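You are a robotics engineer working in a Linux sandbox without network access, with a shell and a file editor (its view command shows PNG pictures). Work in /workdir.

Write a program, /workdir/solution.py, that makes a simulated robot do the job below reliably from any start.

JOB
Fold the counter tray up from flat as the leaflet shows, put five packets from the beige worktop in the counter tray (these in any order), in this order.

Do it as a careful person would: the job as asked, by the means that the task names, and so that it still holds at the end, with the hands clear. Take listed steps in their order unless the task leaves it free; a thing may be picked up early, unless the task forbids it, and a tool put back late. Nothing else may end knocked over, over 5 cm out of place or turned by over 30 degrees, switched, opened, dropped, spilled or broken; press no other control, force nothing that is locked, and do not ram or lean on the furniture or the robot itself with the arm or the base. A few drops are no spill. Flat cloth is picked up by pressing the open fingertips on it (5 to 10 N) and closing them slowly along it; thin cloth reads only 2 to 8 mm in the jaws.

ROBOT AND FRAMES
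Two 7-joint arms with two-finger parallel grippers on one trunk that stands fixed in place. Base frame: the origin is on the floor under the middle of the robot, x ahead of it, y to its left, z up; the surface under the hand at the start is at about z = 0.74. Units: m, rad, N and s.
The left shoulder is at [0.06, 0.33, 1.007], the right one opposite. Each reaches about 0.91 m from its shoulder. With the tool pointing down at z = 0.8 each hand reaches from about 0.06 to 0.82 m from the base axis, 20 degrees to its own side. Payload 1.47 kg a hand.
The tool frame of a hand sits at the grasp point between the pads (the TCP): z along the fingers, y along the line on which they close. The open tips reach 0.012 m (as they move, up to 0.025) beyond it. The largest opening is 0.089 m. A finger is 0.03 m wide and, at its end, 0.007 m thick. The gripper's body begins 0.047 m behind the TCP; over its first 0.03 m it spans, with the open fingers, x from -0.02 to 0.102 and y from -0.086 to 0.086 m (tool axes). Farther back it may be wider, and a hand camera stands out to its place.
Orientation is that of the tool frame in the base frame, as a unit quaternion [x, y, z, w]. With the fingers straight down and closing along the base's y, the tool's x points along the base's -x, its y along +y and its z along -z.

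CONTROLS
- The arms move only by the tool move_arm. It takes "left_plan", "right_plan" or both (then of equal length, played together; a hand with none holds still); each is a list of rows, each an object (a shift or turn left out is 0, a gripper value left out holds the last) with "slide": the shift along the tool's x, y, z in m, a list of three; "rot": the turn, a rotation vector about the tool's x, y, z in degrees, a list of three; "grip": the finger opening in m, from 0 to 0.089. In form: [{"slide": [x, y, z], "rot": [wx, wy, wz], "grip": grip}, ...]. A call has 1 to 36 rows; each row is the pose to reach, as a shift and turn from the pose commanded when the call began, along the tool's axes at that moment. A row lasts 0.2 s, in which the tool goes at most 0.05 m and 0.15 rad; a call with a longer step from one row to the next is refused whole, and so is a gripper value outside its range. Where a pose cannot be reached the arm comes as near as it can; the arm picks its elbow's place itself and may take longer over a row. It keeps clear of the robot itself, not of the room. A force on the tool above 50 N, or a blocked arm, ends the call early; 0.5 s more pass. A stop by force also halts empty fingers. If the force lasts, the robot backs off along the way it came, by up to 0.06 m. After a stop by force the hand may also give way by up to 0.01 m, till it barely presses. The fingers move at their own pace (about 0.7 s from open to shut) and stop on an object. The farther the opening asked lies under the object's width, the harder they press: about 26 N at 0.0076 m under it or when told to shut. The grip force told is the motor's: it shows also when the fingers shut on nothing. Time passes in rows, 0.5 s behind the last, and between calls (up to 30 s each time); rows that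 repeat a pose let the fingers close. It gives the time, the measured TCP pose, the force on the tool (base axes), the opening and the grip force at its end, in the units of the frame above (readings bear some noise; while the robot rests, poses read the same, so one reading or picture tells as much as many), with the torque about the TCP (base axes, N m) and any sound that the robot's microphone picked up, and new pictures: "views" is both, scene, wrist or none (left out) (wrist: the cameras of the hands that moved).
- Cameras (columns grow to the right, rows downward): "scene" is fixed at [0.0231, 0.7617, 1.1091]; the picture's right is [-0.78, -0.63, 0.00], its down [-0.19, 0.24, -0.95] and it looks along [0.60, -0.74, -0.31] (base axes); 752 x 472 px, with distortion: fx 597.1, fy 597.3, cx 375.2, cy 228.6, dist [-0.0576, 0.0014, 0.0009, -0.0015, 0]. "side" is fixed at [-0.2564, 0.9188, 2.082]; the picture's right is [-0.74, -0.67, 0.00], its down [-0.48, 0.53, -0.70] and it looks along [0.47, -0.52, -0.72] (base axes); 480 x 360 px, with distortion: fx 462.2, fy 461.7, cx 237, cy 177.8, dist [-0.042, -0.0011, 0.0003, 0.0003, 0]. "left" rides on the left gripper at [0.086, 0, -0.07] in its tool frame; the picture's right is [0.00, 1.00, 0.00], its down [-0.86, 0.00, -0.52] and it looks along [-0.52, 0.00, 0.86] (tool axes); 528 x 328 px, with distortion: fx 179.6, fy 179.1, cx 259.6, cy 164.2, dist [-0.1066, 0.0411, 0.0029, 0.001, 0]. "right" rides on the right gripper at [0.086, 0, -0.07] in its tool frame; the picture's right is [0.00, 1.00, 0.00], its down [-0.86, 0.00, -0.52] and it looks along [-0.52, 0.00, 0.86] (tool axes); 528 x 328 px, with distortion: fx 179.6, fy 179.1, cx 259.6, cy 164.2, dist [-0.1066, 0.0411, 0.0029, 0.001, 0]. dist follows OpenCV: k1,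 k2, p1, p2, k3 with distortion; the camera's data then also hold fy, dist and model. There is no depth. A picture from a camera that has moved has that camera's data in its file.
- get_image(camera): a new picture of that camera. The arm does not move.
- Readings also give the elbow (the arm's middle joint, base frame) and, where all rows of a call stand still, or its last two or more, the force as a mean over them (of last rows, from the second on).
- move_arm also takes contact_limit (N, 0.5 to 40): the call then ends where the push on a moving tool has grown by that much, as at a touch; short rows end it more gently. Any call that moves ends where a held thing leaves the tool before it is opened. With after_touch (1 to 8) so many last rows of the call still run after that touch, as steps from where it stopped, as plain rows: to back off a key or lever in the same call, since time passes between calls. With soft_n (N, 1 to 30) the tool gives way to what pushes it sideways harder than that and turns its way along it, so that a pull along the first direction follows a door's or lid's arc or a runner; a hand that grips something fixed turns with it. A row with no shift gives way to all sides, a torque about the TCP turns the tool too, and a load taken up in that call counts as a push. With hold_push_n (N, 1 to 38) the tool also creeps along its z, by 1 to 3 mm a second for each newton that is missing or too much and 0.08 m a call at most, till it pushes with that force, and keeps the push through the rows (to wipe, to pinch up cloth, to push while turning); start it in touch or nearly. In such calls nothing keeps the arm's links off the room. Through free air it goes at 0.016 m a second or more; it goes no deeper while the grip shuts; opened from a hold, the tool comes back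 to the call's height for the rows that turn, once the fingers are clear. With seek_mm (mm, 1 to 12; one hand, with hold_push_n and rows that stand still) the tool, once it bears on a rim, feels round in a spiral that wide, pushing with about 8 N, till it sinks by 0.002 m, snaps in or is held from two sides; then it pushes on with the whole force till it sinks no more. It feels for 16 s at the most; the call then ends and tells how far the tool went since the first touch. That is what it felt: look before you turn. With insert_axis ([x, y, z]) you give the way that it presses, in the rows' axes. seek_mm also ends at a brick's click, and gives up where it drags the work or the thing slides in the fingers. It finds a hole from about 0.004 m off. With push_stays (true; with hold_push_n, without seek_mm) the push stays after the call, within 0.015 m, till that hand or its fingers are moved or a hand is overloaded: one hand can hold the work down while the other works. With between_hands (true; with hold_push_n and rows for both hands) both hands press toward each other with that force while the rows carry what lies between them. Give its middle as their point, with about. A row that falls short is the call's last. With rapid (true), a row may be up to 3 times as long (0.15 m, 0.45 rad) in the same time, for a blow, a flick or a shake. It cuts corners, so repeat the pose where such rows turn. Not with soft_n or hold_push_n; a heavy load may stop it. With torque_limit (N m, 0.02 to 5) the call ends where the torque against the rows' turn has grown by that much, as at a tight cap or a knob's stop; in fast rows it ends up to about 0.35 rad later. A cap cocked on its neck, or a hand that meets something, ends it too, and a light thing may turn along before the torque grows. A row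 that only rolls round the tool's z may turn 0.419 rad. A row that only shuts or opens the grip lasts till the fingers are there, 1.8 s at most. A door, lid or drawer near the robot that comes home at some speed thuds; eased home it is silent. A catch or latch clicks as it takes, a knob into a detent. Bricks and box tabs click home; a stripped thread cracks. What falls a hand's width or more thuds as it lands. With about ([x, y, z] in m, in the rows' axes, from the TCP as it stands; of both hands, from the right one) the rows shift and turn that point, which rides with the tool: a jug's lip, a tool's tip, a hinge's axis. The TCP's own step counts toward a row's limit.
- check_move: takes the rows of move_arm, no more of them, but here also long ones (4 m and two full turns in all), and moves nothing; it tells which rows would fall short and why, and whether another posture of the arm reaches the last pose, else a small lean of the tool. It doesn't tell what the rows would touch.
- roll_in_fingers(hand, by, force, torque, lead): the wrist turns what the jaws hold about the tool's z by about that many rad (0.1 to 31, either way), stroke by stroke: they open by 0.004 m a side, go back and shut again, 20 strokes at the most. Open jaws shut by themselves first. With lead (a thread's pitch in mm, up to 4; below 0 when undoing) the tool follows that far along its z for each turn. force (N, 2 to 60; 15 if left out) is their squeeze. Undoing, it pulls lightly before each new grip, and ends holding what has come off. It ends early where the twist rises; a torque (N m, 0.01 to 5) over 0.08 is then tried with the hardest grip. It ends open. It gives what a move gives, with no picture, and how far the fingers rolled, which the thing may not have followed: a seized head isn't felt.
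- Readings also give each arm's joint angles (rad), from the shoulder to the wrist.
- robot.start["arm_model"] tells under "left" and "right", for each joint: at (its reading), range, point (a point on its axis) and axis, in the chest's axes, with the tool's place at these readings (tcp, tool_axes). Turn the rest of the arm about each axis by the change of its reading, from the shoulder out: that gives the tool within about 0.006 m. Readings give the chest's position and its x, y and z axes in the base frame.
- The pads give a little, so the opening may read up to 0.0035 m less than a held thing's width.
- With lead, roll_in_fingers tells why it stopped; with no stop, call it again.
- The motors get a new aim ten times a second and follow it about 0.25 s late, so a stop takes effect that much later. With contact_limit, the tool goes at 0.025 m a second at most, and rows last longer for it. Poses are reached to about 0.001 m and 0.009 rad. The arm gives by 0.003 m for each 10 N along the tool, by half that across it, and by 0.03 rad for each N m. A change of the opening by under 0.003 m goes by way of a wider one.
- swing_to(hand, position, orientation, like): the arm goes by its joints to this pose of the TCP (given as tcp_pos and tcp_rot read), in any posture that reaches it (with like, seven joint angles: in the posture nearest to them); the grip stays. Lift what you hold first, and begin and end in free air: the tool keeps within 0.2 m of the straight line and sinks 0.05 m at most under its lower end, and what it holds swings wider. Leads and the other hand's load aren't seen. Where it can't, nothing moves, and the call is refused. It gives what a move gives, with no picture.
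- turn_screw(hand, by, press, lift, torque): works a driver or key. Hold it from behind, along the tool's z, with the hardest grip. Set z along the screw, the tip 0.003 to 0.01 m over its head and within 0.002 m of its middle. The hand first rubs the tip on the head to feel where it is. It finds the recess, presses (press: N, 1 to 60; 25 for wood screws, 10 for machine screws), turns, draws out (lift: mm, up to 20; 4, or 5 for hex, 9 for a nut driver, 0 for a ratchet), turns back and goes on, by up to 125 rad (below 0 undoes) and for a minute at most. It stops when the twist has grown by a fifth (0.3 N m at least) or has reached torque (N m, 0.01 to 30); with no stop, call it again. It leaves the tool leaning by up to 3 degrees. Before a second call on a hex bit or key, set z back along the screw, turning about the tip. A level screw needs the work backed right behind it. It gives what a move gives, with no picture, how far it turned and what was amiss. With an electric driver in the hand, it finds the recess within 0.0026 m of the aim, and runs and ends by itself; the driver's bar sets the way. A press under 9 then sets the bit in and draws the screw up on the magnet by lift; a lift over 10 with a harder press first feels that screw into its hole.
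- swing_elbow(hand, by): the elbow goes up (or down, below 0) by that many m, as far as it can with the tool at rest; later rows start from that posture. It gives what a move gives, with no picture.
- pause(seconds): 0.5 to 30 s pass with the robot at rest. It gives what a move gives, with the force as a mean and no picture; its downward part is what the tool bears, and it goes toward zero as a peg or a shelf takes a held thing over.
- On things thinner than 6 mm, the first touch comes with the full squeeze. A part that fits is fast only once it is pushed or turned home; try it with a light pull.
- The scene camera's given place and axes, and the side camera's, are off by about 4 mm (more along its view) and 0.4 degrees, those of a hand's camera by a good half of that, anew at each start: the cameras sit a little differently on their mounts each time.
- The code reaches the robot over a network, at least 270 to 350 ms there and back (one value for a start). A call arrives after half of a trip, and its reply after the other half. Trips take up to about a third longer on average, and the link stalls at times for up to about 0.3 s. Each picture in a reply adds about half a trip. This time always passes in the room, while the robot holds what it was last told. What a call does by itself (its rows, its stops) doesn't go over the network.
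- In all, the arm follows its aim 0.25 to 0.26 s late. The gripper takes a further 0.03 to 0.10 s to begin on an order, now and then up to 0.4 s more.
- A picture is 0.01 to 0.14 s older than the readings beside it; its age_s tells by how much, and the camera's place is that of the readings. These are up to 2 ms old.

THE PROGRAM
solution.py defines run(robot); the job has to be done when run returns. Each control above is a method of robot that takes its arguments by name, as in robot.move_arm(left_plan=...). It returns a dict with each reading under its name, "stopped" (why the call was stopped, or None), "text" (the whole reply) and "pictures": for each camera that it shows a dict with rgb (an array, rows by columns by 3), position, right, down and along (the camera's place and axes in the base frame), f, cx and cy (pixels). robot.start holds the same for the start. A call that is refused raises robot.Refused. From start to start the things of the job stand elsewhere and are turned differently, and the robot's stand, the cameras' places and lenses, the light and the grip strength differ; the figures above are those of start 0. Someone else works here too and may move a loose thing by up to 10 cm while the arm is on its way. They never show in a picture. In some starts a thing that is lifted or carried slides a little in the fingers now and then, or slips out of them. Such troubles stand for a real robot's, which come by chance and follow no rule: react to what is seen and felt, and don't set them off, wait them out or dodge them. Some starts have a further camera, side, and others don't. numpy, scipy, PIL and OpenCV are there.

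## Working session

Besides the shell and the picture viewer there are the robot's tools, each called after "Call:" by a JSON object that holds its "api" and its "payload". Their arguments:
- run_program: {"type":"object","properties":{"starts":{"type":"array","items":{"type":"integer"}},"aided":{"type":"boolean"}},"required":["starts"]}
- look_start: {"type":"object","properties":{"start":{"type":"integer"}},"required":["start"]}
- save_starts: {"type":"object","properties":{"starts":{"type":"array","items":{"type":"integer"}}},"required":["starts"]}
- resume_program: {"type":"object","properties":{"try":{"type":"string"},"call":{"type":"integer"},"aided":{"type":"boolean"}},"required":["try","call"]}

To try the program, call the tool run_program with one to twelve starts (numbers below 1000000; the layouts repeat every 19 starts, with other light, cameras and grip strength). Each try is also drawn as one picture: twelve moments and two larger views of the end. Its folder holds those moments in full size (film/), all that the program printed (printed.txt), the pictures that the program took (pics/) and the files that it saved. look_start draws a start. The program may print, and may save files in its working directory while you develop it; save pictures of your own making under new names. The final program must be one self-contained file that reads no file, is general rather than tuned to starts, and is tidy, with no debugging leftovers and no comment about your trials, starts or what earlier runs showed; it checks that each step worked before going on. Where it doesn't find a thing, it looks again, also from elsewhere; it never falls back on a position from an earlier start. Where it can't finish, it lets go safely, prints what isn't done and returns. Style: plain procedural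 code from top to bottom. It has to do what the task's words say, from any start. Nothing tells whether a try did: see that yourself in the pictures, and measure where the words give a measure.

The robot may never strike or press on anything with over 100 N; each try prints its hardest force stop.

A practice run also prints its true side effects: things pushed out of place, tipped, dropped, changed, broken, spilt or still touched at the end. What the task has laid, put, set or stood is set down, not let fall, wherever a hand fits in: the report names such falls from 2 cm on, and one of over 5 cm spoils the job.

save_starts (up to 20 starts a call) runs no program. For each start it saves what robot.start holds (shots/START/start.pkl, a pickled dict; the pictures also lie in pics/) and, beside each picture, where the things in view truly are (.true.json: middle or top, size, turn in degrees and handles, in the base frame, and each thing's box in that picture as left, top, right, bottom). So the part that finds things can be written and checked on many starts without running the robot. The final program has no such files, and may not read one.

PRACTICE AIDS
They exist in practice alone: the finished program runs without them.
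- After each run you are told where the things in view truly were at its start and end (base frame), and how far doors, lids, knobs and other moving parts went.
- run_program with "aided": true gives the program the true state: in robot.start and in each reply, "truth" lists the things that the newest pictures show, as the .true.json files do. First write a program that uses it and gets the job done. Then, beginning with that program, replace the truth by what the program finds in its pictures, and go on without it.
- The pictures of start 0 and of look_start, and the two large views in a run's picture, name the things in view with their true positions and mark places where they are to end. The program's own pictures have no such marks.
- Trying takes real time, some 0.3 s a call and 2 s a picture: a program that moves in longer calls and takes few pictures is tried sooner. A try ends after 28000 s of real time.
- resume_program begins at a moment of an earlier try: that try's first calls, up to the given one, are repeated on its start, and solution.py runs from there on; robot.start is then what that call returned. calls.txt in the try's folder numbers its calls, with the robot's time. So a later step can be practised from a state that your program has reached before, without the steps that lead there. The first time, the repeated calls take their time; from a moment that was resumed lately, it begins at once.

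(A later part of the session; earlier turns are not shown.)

```bash
cd /workdir; cat src/6_packets.py src/7_main.py; cat dev/hooks.py dev/mk.sh dev/lg.sh dev/full.py dev/t.py
```

```text
# ---------------------------------------------------------------- packets, and room to work

GRASP_HEIGHT, GRASP_OPENING, SQUEEZE, CARRY = 0.031, 0.062, 0.030, 0.105
FINGER_BOX = ((0.015, PACKET_WIDTH / 2 + 0.012),)
# Packets lie crosswise in the tray and in a zigzag, which leaves room for the fingers: places from its middle.
ZIGZAG = np.array([(0.028 * (-1) ** abs(i), 0.048 * i, np.pi / 2) for i in range(-2, 3)])


def box_points(box):
    return place_grid((0, 0, 0), (*box, 0), (box[0] / 3, box[1] / 3, 1))


def hand_for(place):
    return "left" if place[1] > state["tray"][1] else "right"


def grasp_at(hand, place, heading=-45):
    """The pose that closes across a packet, with the camera nearest that heading. Far off, the wrist leans back."""
    c, u, _ = axes(place)
    camera = min((u, -u), key=lambda way: abs(heading_of(hand, pointing_down(way)) - heading))
    home = (SHOULDER * (1, SIDE[hand], 1) - c) * (1, 1, 0)
    for lean in range(0, 36, 5):
        pose = c + UP * GRASP_HEIGHT, leaning(home, lean) @ pointing_down(camera), GRASP_OPENING
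        if stretch(hand, raised(pose, CRUISE - GRASP_HEIGHT)) < REACH:
            break
    return pose


def is_far(place):
    return grasp_at(hand_for(place), place)[1][2, 2] > -0.99


def by_its_ends(place):
    """Whether a packet lies so near a wall or another packet that the fingers have more room at its ends."""
    walls = [(HALF_LENGTH - 0.004, HALF_WIDTH)]
    outside = np.sign(clearance(state["tray"], axes(place)[0], walls))
    others = [other for other in state["packets"] + state["inside"] if np.linalg.norm((other - place)[:2]) > 0.025]

    def finger_room(*box):
        points = in_base(place, box_points(box))
        return min([(outside * clearance(state["tray"], points, walls)).min() - 0.012]
                   + [clearance(other, points, PACKET_BOX).min() + 0.008 for other in others])

    return finger_room(0.015, 0.039) < min(0, finger_room(0.052, 0.015) - 0.004)


def holding(hand):
    return measured(hand)[2] > SQUEEZE and state["reply"][hand + "_gripper_force"] > 3


def find_again(hand, place):
    """Look at a packet on the worktop from right above it."""
    for _ in range(4):
        travel({hand: raised(grasp_at(hand, place), CRUISE - GRASP_HEIGHT)})
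        views = look([hand])
        found = find_packets(views, place[:2], (0.025, 0.025), 1)
        if not found:
            break
        shift, place = np.linalg.norm((found[0] - place)[:2]), found[0]
        if shift < 0.015:
            return place
    raise Failed("a packet was not where it had been seen")


def pick(hand, place):
    """Grip the packet at that place. Gives the pose that does."""
    grasp = opened(grasp_at(hand, place + (0, 0, np.pi / 2)), 0.089) if by_its_ends(place) else grasp_at(hand, place)
    travel({hand: raised(grasp, 0.06)})
    lower({hand: grasp})
    move({hand: [opened(grasp, SQUEEZE)] * 2})
    if not holding(hand):
        raise Failed("the fingers closed on no packet")
    state["taken"] = grasp
    return grasp


def set_down(hand, goal, slack=0.018):
    """Carry the held packet to the goal, lower it till it bears on something, and let go."""
    goal = opened(goal, SQUEEZE)
    travel({hand: raised(goal, CARRY - GRASP_HEIGHT)}, CARRY)
    if holding(hand):
        move({hand: [raised(goal, -0.005)]}, 0.005, contact_limit=3)
    if not holding(hand):
        raise Failed("a packet slipped out of the fingers")
    if measured(hand)[0][2] > goal[0][2] + slack:
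        raise Failed("a packet met something on its way down")
    release = opened(measured(hand), min(measured(hand)[2] + 0.0095, 0.089))
    move({hand: [release] * 2})
    move({hand: [raised(release, CRUISE - GRASP_HEIGHT)]}, 0.02)


def in_the_way(packet, places):
    """Whether a packet lies where the blank slides through these places, or where the hands fold it at the last."""
    hull = packet_parts([packet])[0]
    return clearance(places[-1], hull, WORKSPACE).min() < 0 or any(clearance(place, hull, BLANK + FLANKS).min() < 0.008 for place in places)


def park(index, places):
    """Move a packet to the nearest free spot within easy reach that is out of the tray's way."""
    packet = state["packets"][index]
    hand = hand_for(packet)
    spots = place_grid(packet, (0.3, 0.3, 0), (0.015, 0.015, 1))
    good = (room("to_edge", spots) > 0.06) & (room("to_back", spots) > 0.08) & (spots[:, 1] * SIDE[hand] > 0.05)
    good &= np.hypot(spots[:, 0] - SHOULDER[0], np.abs(spots[:, 1]) - SHOULDER[1]) < REACH - 0.04
    for other in state["packets"][:index] + state["packets"][index + 1:]:
        good &= np.linalg.norm((spots - other)[:, :2], axis=1) > 0.095
    spots = sorted(spots[good], key=lambda spot: np.linalg.norm(spot - packet))
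    nudges = [(0.015 * a, 0.015 * b, 0) for a, b in CORNERS]
    spot = next((spot for spot in spots if not any(in_the_way(spot + nudge, places) for nudge in nudges)), None)
    if spot is None:
        raise Failed("there was no free spot for a packet")
    packet = find_again(hand, packet)
    grasp = pick(hand, packet)
    set_down(hand, (grasp[0] + np.r_[(spot - packet)[:2], 0], *grasp[1:]))
    state["packets"][index] = np.r_[spot[:2], packet[2]]
    travel({hand: lookout(hand)})


def shortfall(places, back):
    """By how much each place misses what the next folds need, with that hand at the far wall: at most 0 is good."""
    def at(*points):
        return in_base(places, [(u, v, 0) for u, v in points])[..., :2]

    def overreach(hand, u, v):
        return np.hypot(np.linalg.norm(at((u * SIDE[hand], v))[:, 0] - SHOULDER[:2] * (1, SIDE[hand]), axis=1), 0.1) - REACH

    if min(state["folds"]["wall", side] for side in (1, -1)) < 60:
        borne = at((0, -0.145), (0.153, -0.09), (-0.153, -0.09), (0.285, 0), (-0.285, 0))
        needs = [overreach(back, 0.018, 0.168), 0.2 * (0.02 - places[:, 2] * SIDE[back]), 0.45 - places[:, 0]]
    else:
        borne = at((0.153, -0.105), (-0.153, -0.105), (0.285, -0.02), (-0.285, -0.02))
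        needs = [overreach(hand, 0.16, 0.13) for hand in HANDS] + [0.43 - places[:, 0]]
    tall = at(*[(u, 0.129) for u in np.linspace(-0.22, 0.22, 7)], (0.26, 0.07), (-0.26, 0.07))
    return np.max(needs + [0.005 - room("to_edge", borne).min(axis=1), 0.06 - room("to_back", tall).min(axis=1),
                           np.abs(places[:, 1]) - 0.15, 0.2 * (np.abs(places[:, 2]) - 0.45)], axis=0)


def working_place():
    """The nearest place where the tray can be folded, and the hand for its far wall there."""
    for hand in HANDS:
        if shortfall(state["tray"][None], hand)[0] <= 0:
            return state["tray"], hand
    places = place_grid((0.55, 0, 0), (0.12, 0.15, 0.45), (0.005, 0.01, 0.025))
    effort = np.linalg.norm((places - state["tray"]) * (1, 1, 0.25), axis=1)
    cost = np.array([effort + 20 * np.maximum(shortfall(places, hand) + 0.015, 0) for hand in HANDS])
    hand, best = np.unravel_index(np.argmin(cost), cost.shape)
    return places[best], HANDS[hand]


def slide_tray(goal):
    """Take the card lightly between two pads at its ends and slide it to the goal."""
    for lean in range(0, 25, 4):
        if max(stretch(hand, end_pose(hand, (at_ends(hand)[2], 0), 4.5, side=-lean)) for hand in HANDS) < REACH - 0.01:
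            break
    poses = flank(HANDS, at_ends, -lean)
    move(poses((0.008, 0, 4.5, (0, 1)), (0, 0, 4.5, (5, 1))), 0.004)
    for state["tray"] in np.linspace(state["tray"], goal, 4)[1:]:
        move(poses((0, 0.0005, 4.5, (5, 0))), 0.008)
    move(poses((0.008, 0.001, 4.5, (0, 0)), (0.008, 0.07, 4.5, (0, 0))))
    locate_tray()


def make_room():
    """Bring the tray to where both hands can fold it, with no packet in the way."""
    for _ in range(3):
        goal, state["back"] = working_place()
        places = np.linspace(state["tray"], goal, 8)
        for index, packet in enumerate(state["packets"]):
            if in_the_way(packet, places):
                park(index, places)
        locate_tray()
        if np.linalg.norm((goal - state["tray"]) * (1, 1, 0.25)) < 0.012:
            return
        slide_tray(goal)


def from_tray(slot):
    """A place that is given from the tray's middle, in the base frame."""
    return np.r_[in_base(state["tray"], [(slot[1], slot[0], 0)])[0, :2], state["tray"][2] + slot[2]]


def plan_slots():
    """Places from the tray's middle, from right to left, for the packets that are not yet in it, and how crowded they are."""
    count = PACKET_COUNT - len(state["inside"])
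    spots = place_grid((0, 0, 0), (0.028, 0.096, 0), (0.007, 0.008, 1))
    slots = np.vstack([spots, spots + (0, 0, np.pi / 2)])
    places = np.array([from_tray(slot) for slot in slots])
    points = in_base(places, np.vstack([box_points(box) for box in PACKET_BOX + FINGER_BOX]))

    def overlap(place, boxes):
        return np.maximum(0.002 - clearance(place, points, boxes), 0).sum(axis=1)

    def cost(plan):
        return alone[plan].sum() + np.triu(paired[plan][:, plan], 1).sum()

    alone = 0.01 * np.linalg.norm((slots[:, None] - ZIGZAG) * (1, 1, 0.01), axis=2).min(axis=1)
    alone += sum(overlap(place, PACKET_BOX) for place in state["inside"])
    paired = np.array([overlap(place, PACKET_BOX + FINGER_BOX) for place in places])
    paired = (paired + paired.T) / 2
    plans = [list(np.argsort(alone)[:count])] + np.random.default_rng(0).integers(len(slots), size=(300, count)).tolist()
    for plan in plans:
        for _ in range(4 * count):
            plan.pop(0)
            plan.append(np.argmin(alone + paired[plan].sum(axis=0)))
    plan = min(plans, key=cost)
    return sorted(slots[plan], key=lambda slot: slot[1]), cost(plan)


def straighten():
    """Take the packet that lies most askew in the tray to a place where it leaves room for the rest."""
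    askew = [min(np.linalg.norm((from_tray(slot) - packet)[:2]) for slot in ZIGZAG) for packet in state["inside"]]
    packet = state["inside"].pop(np.argmax(askew))
    goal = min((from_tray(slot) for slot in plan_slots()[0]), key=lambda place: np.linalg.norm((place - packet)[:2]))
    hand = hand_for(packet)
    travel({OTHER[hand]: lookout(OTHER[hand], 0.19, 0.26)})
    turned = np.pi / 2 * by_its_ends(packet)
    pick(hand, packet)
    set_down(hand, grasp_at(hand, goal + (0, 0, turned)))
    state["inside"].append(goal)


def stow(hand, packet, slot):
    """Put a packet in the tray."""
    travel({OTHER[hand]: lookout(OTHER[hand], 0.19, 0.26)})
    packet = find_again(hand, packet)
    if by_its_ends(packet):
        raise Failed("there was no room to grip a packet")
    pick(hand, packet)
    travel({hand: opened(raised(grasp_at(hand, from_tray(slot)), CARRY - GRASP_HEIGHT + CARD), SQUEEZE)}, CARRY)
    if holding(hand):
        confirm_tray(HANDS)
    set_down(hand, raised(grasp_at(hand, from_tray(slot)), CARD))


def fill_tray():
    """Stow the packets from the tray's middle outward, so that none is carried over another, and count them."""
    for index, packet in enumerate(state["packets"]):
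        if is_far(packet) or by_its_ends(packet):
            park(index, [state["tray"]])
    if state["packets"] and plan_slots()[1] > 0.05:
        straighten()
    slots = plan_slots()[0] if state["packets"] else []
    state["packets"].sort(key=lambda packet: abs(packet[1] - state["tray"][1]))
    while state["packets"]:
        hand = hand_for(state["packets"][0])
        count = sum(hand_for(packet) == hand for packet in state["packets"])
        stow(hand, state["packets"][0], slots.pop(count - 1 if hand == "right" else -count))
        state["packets"].pop(0)
    locate_tray()
    look_inside()
    if len(state["inside"]) < PACKET_COUNT:
        raise Failed(f"only {len(state['inside'])} packets were seen in the tray")


# ---------------------------------------------------------------- the job

def begin(robot):
    folds = {("wall", side): 0.0 for side in (1, -1)}
    folds.update({("ear", side, end): 0.0 for side in (1, -1) for end in (1, -1)})
    folds.update({(crease, end): 0.0 for crease in ("outer", "top", "inner") for end in (1, -1)})
    state.update(robot=robot, reply=robot.start, table=0.74, mount={hand: np.zeros(6) for hand in HANDS},
                 beige={}, folds=folds, packets=[], inside=[], clicks=0, locked=dict.fromkeys(HANDS, 0))
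    state["aim"] = {hand: measured(hand) for hand in HANDS}


def let_go():
    """Ease every push, put a held packet back where it lay, and lift both hands clear."""
    for hand in HANDS:
        with contextlib.suppress(Failed):
            position, rotation, opening = measured(hand)
            if np.linalg.norm(force_on(hand)) > 4:
                move({hand: [(position + unit(force_on(hand)) * 0.004, rotation, state["aim"][hand][2])]})
            if holding(hand):
                set_down(hand, state["taken"], CARRY)
            elif opening > CARD and state["reply"][hand + "_gripper_force"] > 3:
                move({hand: [opened(state["aim"][hand], opening + 0.015)] * 2})
    for hand in HANDS:
        with contextlib.suppress(Failed):
            move({hand: [raised(state["aim"][hand], max(state["table"] + CRUISE - measured(hand)[0][2], 0))]}, 0.02)


def persist(step, arguments, tries):
    """Do a step. Where it fails, let go, look at everything anew, clear the way and try again."""
    for attempt in range(tries):
        try:
            if attempt and step is not survey:
                take_stock()
            if attempt and step not in (survey, make_room, fill_tray):
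                make_room()
            return step(*arguments)
        except Failed:
            let_go()
            if attempt == tries - 1:
                raise


def run(robot):
    begin(robot)
    steps = (("find the tray", survey, (), 1),
             ("make room", make_room, (), 6),
             ("fold the far wall up", fold_wall, (1,), 3),
             ("fold the near wall up", fold_wall, (-1,), 3),
             ("bring the ends within reach", make_room, (), 6),
             ("fold the left ears in", fold_ears, ("left",), 3),
             ("fold the right ears in", fold_ears, ("right",), 3),
             ("roll the left end over and lock it", fold_end, ("left",), 3),
             ("roll the right end over and lock it", fold_end, ("right",), 3),
             ("put five packets in the tray", fill_tray, (), 12))
    for i, (_, step, arguments, tries) in enumerate(steps):
        try:
            persist(step, arguments, tries)
        except Failed as failure:
            print(f"Stopped: {failure}. Not done: {'; '.join(left[0] for left in steps[i:])}.")
            return
    travel({hand: lookout(hand, 0.25, 0.26) for hand in HANDS})
    print("The tray is folded and locked, and five packets lie in it.")

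# ======================================================== dev hooks
import sys, pickle, base64, time as _time
np.set_printoptions(precision=1, suppress=True, linewidth=250)
_LOG = open('log.txt', 'w')
D = dict(calls=0, truth={}, packets=[], verbose=True, scene=False, seen=set())
def log(*a): print(*a, file=_LOG, flush=True)
def _wrap(a): return (a + np.pi / 2) % np.pi - np.pi / 2
def _note(r):
    tr = r.get('truth')
    if not tr: return
    if isinstance(tr, dict): tr = tr.get('things', tr)
    D['prev_packets'] = D.get('now_packets', []); D['now_packets'] = [t for t in tr if t['name'] == 'packet']; D['last_packets'] = D['now_packets'] + D['prev_packets']
    for t in tr:
        if t['name'] == 'packet': D['packets'] = [p for p in D['packets'] if np.hypot(p['centre'][0] - t['centre'][0], p['centre'][1] - t['centre'][1]) > 0.03] + [t]
        else: D['truth'][t['name']] = t
def _pl(t): return np.array([t['centre'][0], t['centre'][1], _wrap(np.radians(t['yaw'] - 90))])
def _err(a, b): return np.r_[(a[:2] - b[:2]) * 1000, np.degrees(_wrap(a[2] - b[2]))]
def true_folds():
    T = D['truth']
    if 'counter tray' not in T: return {}
    c, u, v = axes(_pl(T['counter tray'])); f = {}
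    for n, t in T.items():
        if 'now' not in t: continue
        d = np.array(t['pivot']) - c; e, s = int(np.sign(d @ u)), int(np.sign(d @ v))
        k = ('ear', s, e) if 'ear' in n else ('outer', e) if 'outer' in n else ('inner', e) if 'inner' in n else ('top', e) if 'top' in n else ('wall', s)
        f[k] = t['now']
    return f
def angles():
    f = true_folds()
    if not f: return ''
    g = lambda *k: '%.0f' % f[k] if k in f else '?'
    return 'W %s %s | ' % (g('wall', 1), g('wall', -1)) + ' | '.join('%s E %s %s F %s %s %s' % (n, g('ear', 1, e), g('ear', -1, e), g('outer', e), g('top', e), g('inner', e)) for n, e in (('L', 1), ('R', -1))) + (' tilt %s' % D['truth']['counter tray']['tilt'] if D['truth']['counter tray']['tilt'] else '')
def tray_err():
    return str(_err(state['tray'], _pl(D['truth']['counter tray']))) if 'counter tray' in D['truth'] and 'tray' in state else ''
class Spy:
    def __init__(s, robot): s._r = robot; s.start = robot.start; s.Refused = robot.Refused; _note(robot.start)
    def __getattr__(s, n):
        f = getattr(s._r, n)
        def g(**kw):
            r = f(**kw); D['calls'] += 1; _note(r)
            if r.get('heard'): log('      heard', r['heard'])
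            if r.get('stopped'): log('      STOP', D['calls'], r['stopped'][:130])
            if n != 'check_move' and 'out of reach' in r.get('text', ''): log('      REACH', [l for l in r['text'].split('\n') if 'out of reach' in l][0][:220])
            return r
        return g
_move = move
def move(ways, step=0.04, **options):
    fr = sys._getframe(1); who = '%s:%d' % (fr.f_code.co_name, fr.f_lineno - fr.f_code.co_firstlineno)
    try: return _move(ways, step, **options)
    finally:
        if D['verbose'] and fr.f_code.co_name not in ('travel', 'feel_down'):
            if D['scene']: state['robot'].get_image(camera='scene')
            c, u, v = axes(state['tray']) if 'tray' in state else (0, np.eye(3)[1], np.eye(3)[0]); B = np.array([u, v, UP])
            log('   %d %s' % (D['calls'], who), ' | '.join('%s e%s f%s g%.1f/%.0f' % (h[0], B @ (measured(h)[0] - ways[h][-1][0]) * 1000 if h in ways else '', np.round(B @ force_on(h)).astype(int), measured(h)[2] * 1000, state['reply'][h + '_gripper_force']) for h in HANDS if h in ways or np.linalg.norm(force_on(h)) > 3).replace('  ', ' ').replace('[ ', '['), angles() if D['scene'] else '')
def _logged(name, after):
    f = globals()[name]
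    def g(*a, **k):
        r = f(*a, **k); after(r, *a, **k); return r
    globals()[name] = g
_logged('locate_tray', lambda r, free=(): log('  located', D['calls'], np.round(state['tray'] * (1000, 1000, 57.3)).astype(int), 'err', tray_err(), D['fit'], ' '.join('%s=%.0f' % (''.join(map(str, k)), state['folds'][k]) for k in sorted({*free, ('wall', 1), ('wall', -1)})), '||', angles()))
_logged('confirm_tray', lambda r, hands: log('  confirmed err', tray_err(), D['fit']))
_logged('feel_down', lambda r, poses: log('  felt', {h[0]: round(1000 * x, 1) for h, x in r.items()}))
def packet_errs():
    return [np.round(min((_err(q, _pl(t)) for t in D['packets']), key=lambda e: np.hypot(*e[:2]))).astype(int) for q in state['packets']] if D['packets'] else len(state['packets'])
_logged('survey', lambda r: log('survey', np.round(state['tray'] * (1000, 1000, 57.3)).astype(int), 'err', tray_err(), 'mounts', *[m * 1000 for m in state['mount'].values()], 'packets', *np.atleast_1d(packet_errs())))
def checkpoint(name):
    log('== %s call %d t=%.0f' % (name, D['calls'], state['reply']['time']))
    pickle.dump((D['calls'], {k: v for k, v in state.items() if k not in ('robot', 'reply')}), open('cp_%d.pkl' % D['calls'], 'wb'))
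_begin = begin
def begin(robot):
    _begin(Spy(robot))
    if 'SAVED' in globals():
        D['calls'], saved = pickle.loads(base64.b64decode(SAVED)); state.update(saved); D['steps'] = 0
        state['reply'] = state['robot'].pause(seconds=0.5)
_fit_outline = fit_outline
def fit_outline(*a, **k):
    r = _fit_outline(*a, **k); D['fit'] = 'share %.2f sd %s' % (r[2], r[1][:3] * (1000, 1000, 57.3)); return r
_fit_tray = fit_tray
def fit_tray(views, place, free=(), mounts=False):
    r = _fit_tray(views, place, free, mounts)
    if r is None or D.get('dump'):
        if r is None: log('  NOFIT', D['calls'], D['fit'], angles())
        pickle.dump(([{k: (x.astype(np.float16) if getattr(x, 'ndim', 0) == 2 and x.size > 100 else x) for k, x in w.items()} for w in views], place, free, {k: v for k, v in state.items() if k not in ('robot', 'reply')}, D['truth']), open('fit_%d.pkl' % D['calls'], 'wb'))
    return r
def dump_views(name, views):
    pickle.dump((views, {k: v for k, v in state.items() if k not in ('robot', 'reply')}, D['truth'], D.get('last_packets', [])), open('%s_%d.pkl' % (name, D['calls']), 'wb'))

_persist = persist
def persist(step, arguments, tries):
    name = step.__name__ + str(arguments or '')
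    D['steps'] = D.get('steps', 0) + 1
    if D['steps'] <= state.get('done_steps', 0): return
    if D['steps'] > D.get('stop_after', 99): raise Failed('dev stop')
    _persist(step, arguments, tries); state['done_steps'] = D['steps']; checkpoint(name + ' ' + angles())
_let_go = let_go
def let_go():
    import traceback; e = sys.exc_info()[1]
    log('FAILED', D['calls'], e, [(f.name, f.lineno) for f in traceback.extract_tb(e.__traceback__)][1:5] if e else '', angles()); state['robot'].get_image(camera='scene'); log('   now', angles()); _let_go()
_find_inside = find_inside
def find_inside(views):
    r = _find_inside(views)
    if D.get('dump_inside', True): dump_views('inside', [{k: (x.astype(np.float16) if getattr(x, 'ndim', 0) == 2 and x.size > 100 else x) for k, x in w.items()} for w in views])
    log('  inside', len(r), *[np.round(min((_err(q, _pl(t)) for t in D['last_packets']), key=lambda e: np.hypot(*e[:2]))).astype(int) for q in r] if D.get('last_packets') else []); return r
_logged('take_stock', lambda r: log('  stock', len(state['inside']), *[np.round(p * (1000, 1000, 57.3)).astype(int) for p in state['packets']]))
_logged('park', lambda r, i, places: log('  parked', np.round(state['packets'][i] * (1000, 1000, 57.3)).astype(int)))
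_logged('working_place', lambda r: log('  working place', np.round(r[0] * (1000, 1000, 57.3)).astype(int), r[1]))
_logged('plan_slots', lambda r: log('  slots %.3f' % r[1], *[np.round(p * (1000, 1000, 57.3)).astype(int) for p in r[0]]))
def joint_log():
    _g = Spy.__getattr__
    def getattr_(s, n):
        f = _g(s, n)
        def g(**kw):
            r = f(**kw)
            if n in ('move_arm', 'pause'):
                log('    J', D['calls'], *['%s %s p %s F %s' % (h[0], np.round(np.degrees(r[h + '_joint angles']), 1), np.round(np.array(r[h + '_tcp_pos']) * 1000, 1), np.round(r[h + '_contact_force']).astype(int)) for h in HANDS])
            return r
        return g
    Spy.__getattr__ = getattr_
# mk.sh test.py [checkpoint.pkl]
cd /workdir; cat src/*.py dev/hooks.py $1 > solution.py
if [ -n "$2" ]; then python3 -c "
import base64,sys; print('SAVED = %r' % base64.b64encode(open('$2','rb').read()))" >> solution.py; fi
python3 -c "import ast; ast.parse(open('solution.py').read())"
# lg.sh [n runs] [grep pattern]
for d in $(ls -d /workdir/runs/* | tail -${1:-1}); do echo "## $d"; grep -E "${2:-.}" $d/log.txt | sed -E 's/\[ +/[/g; s/([^ ]) +/\1 /g' | cut -c1-250; tail -4 $d/printed.txt | cut -c1-250; done
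def truth_now():
    state['robot'].get_image(camera='side' if 'side' in D['cams'] else 'scene')
    state['tray'] = _pl(D['truth']['counter tray']); state['folds'].update(true_folds())
def trial(force, along, tilt, voff, pull, step, opening=0.0, palong=0.018, top=50):
    side = -1; hand = OTHER[state['back']]; holder = OTHER[hand]
    truth_now(); c, u, v = axes(state['tray']); before = state['tray'].copy()
    end = u * SIDE[holder]
    point = c + end * along + v * side * voff + UP * (CARD + 0.015 * np.sin(np.radians(tilt)))
    pose = tips_at(point, leaning(end, tilt) @ pointing_down(end), opening)
    def on_wall(angle, push, gap=0.0):
        edge = (HALF_WIDTH + gap, CARD / 2) + WALL * heading_2d(angle)
        overlap = np.interp(angle, (20, 60, 80, 110), (0.011, 0.016, 0.016, 0.011))
        return pad_pose(hand, *at_walls(hand)[:2], *on_panel(edge, angle, 14, overlap, push), 8, palong)
    start = state['folds']['wall', side]; res = 'ok'
    try:
        travel({holder: raised(pose, 0.02), hand: raised(on_wall(start, 0, 0.008), 0.04)}, 0.08)
        move({holder: [raised(pose, 0.002), pose] + [braced(holder, pose, UP * force * 1.1 - v * side * pull, point)] * 3, hand: [raised(on_wall(start, 0, 0.008), 0.004), on_wall(start, 0, 0.008)]}, 0.008)
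        f0 = force_on(holder); res = 'sweep'
        angles = np.linspace(start, top, 7)
        move({hand: [on_wall(a, np.interp(a, (start, start + 10, 50), (1, 5, 8))) for a in angles]}, step)
        f1, f2 = force_on(holder), force_on(hand); truth_now(); a = state['folds']['wall', side]; d = _err(state['tray'], before); tl = D['truth']['counter tray']['tilt']
        state['tray'] = before; res = 'back'
        move({hand: [on_wall(a, 0) for a in angles[::-2]] + [on_wall(start, 0, 0.008)]}, 0.02)
        res = 'ok wall %.0f tilt %s moved %s hold %s %s push %s' % (a, tl, d, np.round(f0), np.round(f1), np.round(f2))
    except Failed as e:
        res = 'STOP in ' + res + ' ' + str(e)[:32]
    log('RES', (force, along, tilt, voff, pull, step, opening, palong), 'from %.0f' % start, res)
    for _ in range(3):
        try: move({h: [opened(measured(h), state['aim'][h][2])] * 2 + [raised(opened(measured(h), state['aim'][h][2]), 0.06)] for h in HANDS}); break
        except Failed: log('   stop on release')
def run(robot):
    begin(robot); D['verbose'] = False; D['cams'] = ['scene']
    for rep in range(3):
        trial(25, .035, 22, 0, 5, .004)
        trial(14, .035, 22, 0, 3, .004)
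        trial(25, .035, 22, 0, 5, .02)
        trial(14, .035, 22, 0.02, 3, .02)
        trial(25, .02, 26, 0, 5, .004, 0, -0.005)
        trial(25, .035, 22, 0, 5, .004, 0.07)
        trial(9, .035, 22, 0.02, 2, .004)
```

```bash
cd /workdir; sed -n 1,130p src_bak3/5_fold.py; sh dev/lg.sh 1 'RES'
```

```text
# ---------------------------------------------------------------- folding

PAD_OPENING, HOLD = 0.056, 25
# A pry, stage by stage: the panel's angle, the hand's outward lean (degrees) and the squeeze (N).
WALL_PRY = ((0, 3, 24), (4, 0, 32), (8, -3, 37), (14, -3, 36), (21, -2, 32), (28, 0, 27), (35, 5, 22), (42, 9, 17))
END_PRY = ((0, 5, 14), (5, 2, 16), (10, 0, 17), (15, 0, 17), (25, 0, 15), (35, 0, 13), (45, 0, 11))
# The roll of an end flap: the outer wall's angle, the inner wall's angle to it and the hand's lean (degrees).
ROLL = ((0, 14, 12), (2, 24, 20), (10, 28, 22), (20, 30, 25), (30, 33, 25), (40, 36, 25), (50, 39, 25),
        (60, 43, 25), (70, 48, 25), (80, 54, 25), (88, 60, 26), (90, 70, 27))
# The tuck after it: the inner pad's gap to the end wall and its height, the outer pad's gap (m) and the lean (degrees).
TUCK = ((0.033, 0.071, 0.006, 25), (0.034, 0.06, 0.003, 20), (0.034, 0.048, 0.003, 10), (0.034, 0.04, 0.004, 0),
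        (0.032, 0.026, 0.003, 0), (0.03, 0.008, 0, 0))


def pad_pose(hand, out, camera, at, lean, push=(0, 0), side=0, along=0, opening=PAD_OPENING, finger=1):
    """The pose with the outer finger's pad (or the inner one's: finger -1) ending at (out, up) from the tray's middle.

    The wrist leans outward by lean and toward the camera by side; the card pushes on the pad with (out, up) newtons.
    """
    point = axes(state["tray"])[0] + camera * along + out * at[0] + UP * at[1]
    rotation = leaning(out, lean) @ leaning(camera, side) @ pointing_down(camera)
    return braced(hand, pad_at(point, rotation, opening, out * finger), out * push[0] + UP * push[1], point)


def on_panel(edge, angle, lean, overlap, push):
    """Where a pad ends that bears on a panel with its edge at (out, up), and the force on it."""
    along = heading_2d(max(angle, 90 - lean))
    normal = np.array([along[1], -along[0]])
    at = edge - along * overlap + normal * CARD / 2
    return (at[0], max(at[1], 0.001 + 0.007 * np.sin(np.radians(lean)))), lean, normal * push


def hold_tray(hand, along, tilt=0, pull=0):
    """Press the floor down with the shut fingertips, pulling on it with that force, until that hand is moved again."""
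    c, u, _ = axes(state["tray"])
    end = u * SIDE[hand]
    point = c + end * along + UP * (CARD + 0.015 * np.sin(np.radians(tilt)))
    pose = tips_at(point, leaning(end, tilt) @ pointing_down(end))
    travel({hand: raised(pose, 0.075)})
    confirm_tray([OTHER[hand]])
    lower({hand: raised(pose, 0.008)})
    move({hand: [raised(pose, 0.002), pose, braced(hand, pose, UP * HOLD * 0.9 - pull, point)]}, 0.005)
    move({hand: [state["aim"][hand]] * 8}, hold_push_n=HOLD, push_stays=True)
    if force_on(hand)[2] < HOLD / 2:
        raise Failed("the holding hand did not reach the tray's floor")
    confirm_tray([OTHER[hand]])


def at_walls(hand):
    """The way out over the hand's long wall, the side for its camera and how far out the wall's edge is."""
    _, u, v = axes(state["tray"])
    return v if hand == state["back"] else -v, u * SIDE[hand], HALF_WIDTH + WALL + 0.001


def at_ends(hand):
    """The same for the hand's end."""
    _, u, v = axes(state["tray"])
    rolled = state["folds"]["top", SIDE[hand]] > 45
    return u * SIDE[hand], v, HALF_LENGTH + CARD if rolled else FLAP_EDGE - 0.0005


def flank(at, side):
    """Set a pad down on the worktop just outside each of two opposite edges of the card.

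    Gives a function that turns steps of (out from the edge, up, lean, push) into both hands' poses.
    """
    heights = dict.fromkeys(HANDS, 0.015 * np.sin(np.radians(max(-side, 0))))

    def poses(*steps):
        return {hand: [pad_pose(hand, *at(hand)[:2], (at(hand)[2] + out - push[0] * PAD_GIVE, up + heights[hand]), lean, push, side)
                       for out, up, lean, push in steps] for hand in HANDS}

    def outside(up):
        return {hand: way[0] for hand, way in poses((0.008, up, 4.5, (0, 0))).items()}

    travel(outside(0.09))
    confirm_tray(HANDS)
    lower(outside(0.007))
    for hand, height in feel_down(outside(0)).items():
        heights[hand] += height
    return poses


def pry(at, stages, side, creases):
    """Squeeze the flat card between two pads till the panels at its edges buckle, so that a finger can get under them."""
    def arc(angle, lean, squeeze):
        return (*(WALL * heading_2d(angle) - (WALL, 0)), lean, (squeeze, 0.14 * angle))

    poses = flank(at, side)
    move(poses((0.008, 0, 4.5, (0, 3)), (0, 0, 4.5, (2, 3)), (0, 0, stages[0][1], (stages[0][2], 2.5))), 0.004)
    move(poses(*[arc(*stage) for stage in stages[1:]]))
    move(poses(arc(30, 5, 6), arc(15, 5, 0), (0.011, 0.014, 5, (0, 0)), (0.011, 0.07, 5, (0, 0))))
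    state["folds"].update(dict.fromkeys(creases, 12.0))
    locate_tray(creases)
    if min(state["folds"][crease] for crease in creases) < 5:
        raise Failed("an edge of the card stayed flat")


def pry_walls():
    pry(at_walls, WALL_PRY, 6, [("wall", 1), ("wall", -1)])


def pry_ends():
    pry(at_ends, END_PRY, 0, [("inner", 1), ("inner", -1)])


def bend_wall(side, dwell):
    """One hand holds the floor down. The other bends a long wall over well past upright, as card springs back."""
    hand, top = state["back"] if side == 1 else OTHER[state["back"]], 148

    def on_wall(angle, push, gap=0.0):
        _, u, v = axes(state["tray"])
        edge = (HALF_WIDTH + gap, CARD / 2) + WALL * heading_2d(angle)
        overlap = np.interp(angle, (20, 60, 80, 110), (0.011, 0.016, 0.016, 0.011))
        tilt = np.interp(angle, (25, 90), (0, 16))
        return pad_pose(hand, v * side, u * SIDE[hand], *on_panel(edge, angle, 14, overlap, push), tilt, 0.018)

    start = state["folds"]["wall", side]
    hold_tray(OTHER[hand], 0.035, 22, axes(state["tray"])[2] * side * 5)
    travel({hand: raised(on_wall(start, 0, 0.008), 0.06)})
    lower({hand: raised(on_wall(start, 0, 0.008), 0.004)})
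    move({hand: [on_wall(start, 0, 0.008)]}, 0.004)
    angles = np.linspace(start, top, 24)
    move({hand: [on_wall(angle, np.interp(angle, (start, start + 10, 50, 130, top), (1, 5, 8, 8, 12))) for angle in angles]}, 0.004)
    for push in range(14, 30, 2):
        if np.linalg.norm(force_on(hand)) < 18:
            move({hand: [on_wall(top, push)]})
    wait(dwell)
    move({hand: [on_wall(angle, 0) for angle in np.linspace(top, 78, 6)] + [raised(on_wall(78, 0, 0.005), 0.06)]})
## /workdir/runs/072_start4
RES (25, 0.035, 22, 0, 5, 0.004, 0.0, 0.018) from 20 ok wall 39 tilt 0 moved [3. -4. -1.] hold [8. 1. 24.] [9. -2. 22.] push [-13. 5. 2.]
RES (14, 0.035, 22, 0, 3, 0.004, 0.0, 0.018) from 18 ok wall 41 tilt 0 moved [4. -2. -2.] hold [4. 0. 14.] [5. -2. 14.] push [-6. 4. -3.]
RES (25, 0.035, 22, 0, 5, 0.02, 0.0, 0.018) from 20 ok wall 45 tilt 0 moved [2. -2. -1.] hold [9. 1. 23.] [8. 0. 23.] push [-12. 4. 2.]
RES (14, 0.035, 22, 0.02, 3, 0.02, 0.0, 0.018) from 22 ok wall 44 tilt 0 moved [4. -4. -3.] hold [4. 1. 12.] [7. -2. 13.] push [-6. 4. -1.]
RES (25, 0.02, 26, 0, 5, 0.004, 0, -0.005) from 22 ok wall 44 tilt 0 moved [-1. 0. 0.] hold [7. -0. 25.] [8. -0. 23.] push [-10. 4. 1.]
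RES (25, 0.035, 22, 0, 5, 0.004, 0.07, 0.018) from 23 STOP in ok stopped in row 12 (right hand): 
RES (9, 0.035, 22, 0.02, 2, 0.004, 0.0, 0.018) from 22 ok wall 43 tilt 0 moved [4. -4. -1.] hold [3. -0. 9.] [4. -2. 9.] push [-4. 3. -4.]
RES (25, 0.035, 22, 0, 5, 0.004, 0.0, 0.018) from 23 ok wall 46 tilt 0 moved [0. 0. 0.] hold [9. -1. 26.] [8. -1. 26.] push [-13. 4. 3.]
RES (14, 0.035, 22, 0, 3, 0.004, 0.0, 0.018) from 24 ok wall 42 tilt 0 moved [3. -2. -2.] hold [4. -1. 14.] [3. -3. 15.] push [-4. 5. -1.]
RES (25, 0.035, 22, 0, 5, 0.02, 0.0, 0.018) from 24 ok wall 45 tilt 0 moved [0. 0. 0.] hold [8. 1. 24.] [9. 1. 23.] push [-10. 4. 3.]
RES (14, 0.035, 22, 0.02, 3, 0.02, 0.0, 0.018) from 24 ok wall 44 tilt 0 moved [2. -3. -2.] hold [3. 1. 14.] [3. -2. 14.] push [-5. 4. -1.]
RES (25, 0.02, 26, 0, 5, 0.004, 0, -0.005) from 24 ok wall 49 tilt 0 moved [0. 0. 0.] hold [6. -2. 22.] [6. -3. 22.] push [-11. 4. 3.]
RES (25, 0.035, 22, 0, 5, 0.004, 0.07, 0.018) from 25 ok wall 49 tilt 0 moved [0. 0. 0.] hold [7. 0. 21.] [6. 0. 20.] push [-9. 4. 3.]
RES (9, 0.035, 22, 0.02, 2, 0.004, 0.0, 0.018) from 26 ok wall 44 tilt 0 moved [5. -3. -1.] hold [0. -0. 12.] [2. -2. 11.] push [-4. 4. -1.]
RES (25, 0.035, 22, 0, 5, 0.004, 0.0, 0.018) from 26 ok wall 46 tilt 0 moved [-1. 1. 0.] hold [8. -0. 24.] [7. -0. 24.] push [-10. 4. 2.]
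RES (14, 0.035, 22, 0, 3, 0.004, 0.0, 0.018) from 26 ok wall 44 tilt 0 moved [2. -2. 0.] hold [6. 1. 16.] [4. -2. 18.] push [-5. 4. 1.]
RES (25, 0.035, 22, 0, 5, 0.02, 0.0, 0.018) from 26 ok wall 51 tilt 0 moved [-3. 0. 0.] hold [5. 0. 26.] [6. 1. 25.] push [-9. 6. 3.]
RES (14, 0.035, 22, 0.02, 3, 0.02, 0.0, 0.018) from 27 ok wall 44 tilt 0 moved [2. -2. -2.] hold [5. -0. 15.] [6. -2. 16.] push [-4. 4. 0.]
RES (25, 0.02, 26, 0, 5, 0.004, 0, -0.005) from 27 ok wall 49 tilt 0 moved [-1. 0. 0.] hold [9. -2. 24.] [9. -1. 24.] push [-7. 4. 0.]
RES (25, 0.035, 22, 0, 5, 0.004, 0.07, 0.018) from 27 STOP in ok stopped in row 11 (right hand): 
RES (9, 0.035, 22, 0.02, 2, 0.004, 0.0, 0.018) from 27 ok wall 46 tilt 0 moved [2. -4. -1.] hold [3. 0. 10.] [2. -2. 12.] push [-3. 3. -2.]
```

View /workdir/start0/pics/000_scene.png

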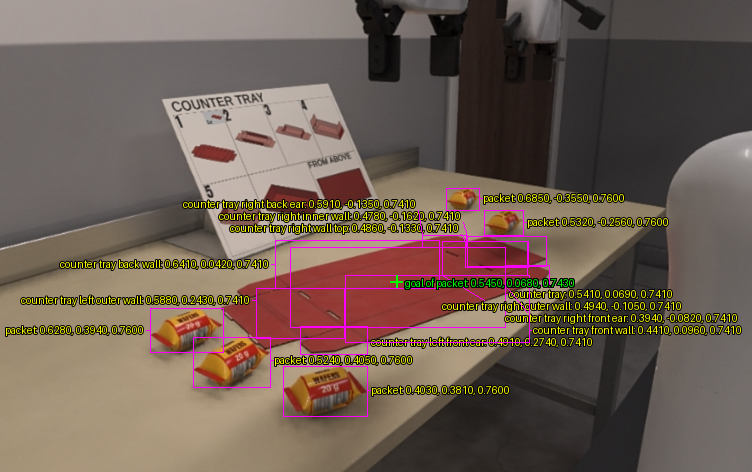

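```bash
cd /workdir; grep -h "STOP" runs/0[5-7]*/log.txt | grep -v "as much as" | grep -v RES | cut -c1-170 | head -50; ls runs/072_start4; sed -n 130,260p src_bak3/5_fold.py | head -30
```

```text
      STOP 243 stopped in row 14 (right hand): the held thing left the tool; the commanded pose is now the measured one
      STOP 48 stopped in row 2 (left hand): the force on the tool passed its limit at 50 N (the readings are from after the stop); the commanded
      STOP 214 stopped in row 17 (right hand): the held thing left the tool; the commanded pose is now the measured one
      STOP 115 stopped in row 3 (right hand): the force on the tool passed its limit at 50 N (the readings are from after the stop); the commande
      STOP 179 stopped in row 2 (right hand): the force on the tool passed its limit at 50 N (the readings are from after the stop); the commande
      STOP 190 stopped in row 3 (right hand): the force on the tool passed its limit at 50 N (the readings are from after the stop); the commande
      STOP 40 stopped in row 3 (right hand): the force on the tool passed its limit at 50 N (the readings are from after the stop); the commande
      STOP 106 stopped in row 2 (right hand): the force on the tool passed its limit at 50 N (the readings are from after the stop); the commande
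      STOP 144 stopped in row 4 (right hand): the force on the tool passed its limit at 50 N (the readings are from after the stop); the commande
      STOP 169 stopped in row 3 (right hand): the force on the tool passed its limit at 50 N (the readings are from after the stop); the commande
      STOP 232 stopped in row 4 (right hand): the force on the tool passed its limit at 50 N (the readings are from after the stop); the commande
      STOP 234 stopped in row 5 (right hand): the force on the tool passed its limit at 50 N (the readings are from after the stop); the commande
      STOP 19 stopped in row 11 (left hand): the held thing left the tool; the commanded pose is now the measured one
      STOP 103 stopped in row 16 (right hand): the force on the tool passed its limit at 50 N (the readings are from after the stop); the command
      STOP 104 stopped in row 13 (right hand): the force on the tool passed its limit at 50 N (the readings are from after the stop); the command
      STOP 116 stopped in row 2 (right hand): the force on the tool passed its limit at 50 N (the readings are from after the stop); the commande
      STOP 104 stopped in row 11 (right hand): the force on the tool passed its limit at 50 N (the readings are from after the stop); the command
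      STOP 106 stopped in row 4 (right hand): the force on the tool passed its limit at 50 N (the readings are from after the stop); the commande
      STOP 104 stopped in row 9 (right hand): the force on the tool passed its limit at 50 N (the readings are from after the stop); the commande
      STOP 74 stopped in row 2 (left hand): the force on the tool passed its limit at 50 N (the readings are from after the stop); the commanded
      STOP 88 stopped in row 2 (left hand): the force on the tool passed its limit at 50 N (the readings are from after the stop); the commanded
      STOP 132 stopped in row 12 (right hand): the force on the tool passed its limit at 50 N (the readings are from after the stop); the command
      STOP 183 stopped in row 3 (right hand): the held thing left the tool; the commanded pose is now the measured one
      STOP 231 stopped in row 11 (right hand): the force on the tool passed its limit at 50 N (the readings are from after the stop); the command
calls.txt
film
film.png
log.txt
pics
printed.txt
solution.py
    move({hand: [on_wall(angle, 0) for angle in np.linspace(top, 78, 6)] + [raised(on_wall(78, 0, 0.005), 0.06)]})
    state["folds"].update({("wall", side): 90.0, ("ear", side, 1): -15.0, ("ear", side, -1): -15.0})
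    locate_tray([("ear", side, 1), ("ear", side, -1)])


def fold_wall(side):
    for dwell in (30, 60, 120):
        bend_wall(side, dwell)
        if state["folds"]["wall", side] > 84:
            return
    if state["folds"]["wall", side] < 78:
        raise Failed("a long wall did not stay up")


def fold_ears(hand):
    """One hand holds the floor down. The other's shut fingers sweep both ears of its end in, past square."""
    hold_tray(OTHER[hand], 0.1)
    c, u, v = axes(state["tray"])
    ears, top = [("ear", side, SIDE[hand]) for side in (1, -1)], 152
    for side in (1, -1):
        end, out = u * SIDE[hand], v * side
        crease = c + end * EAR_HINGE + out * (HALF_WIDTH + 0.03 * heading_2d(state["folds"]["wall", side])[0])

        def on_ear(angle, push=0.0, gap=0.0):
            cos, sin = heading_2d(angle)
            normal = end * sin + out * cos
            point = crease + (end * cos - out * sin) * 0.04 + UP * 0.018
            point = point + normal * (0.015 * abs(sin) + 0.009 * abs(cos) + CARD / 2 + gap)
            return braced(hand, tips_at(point, pointing_down(end)), normal * push, point)
```

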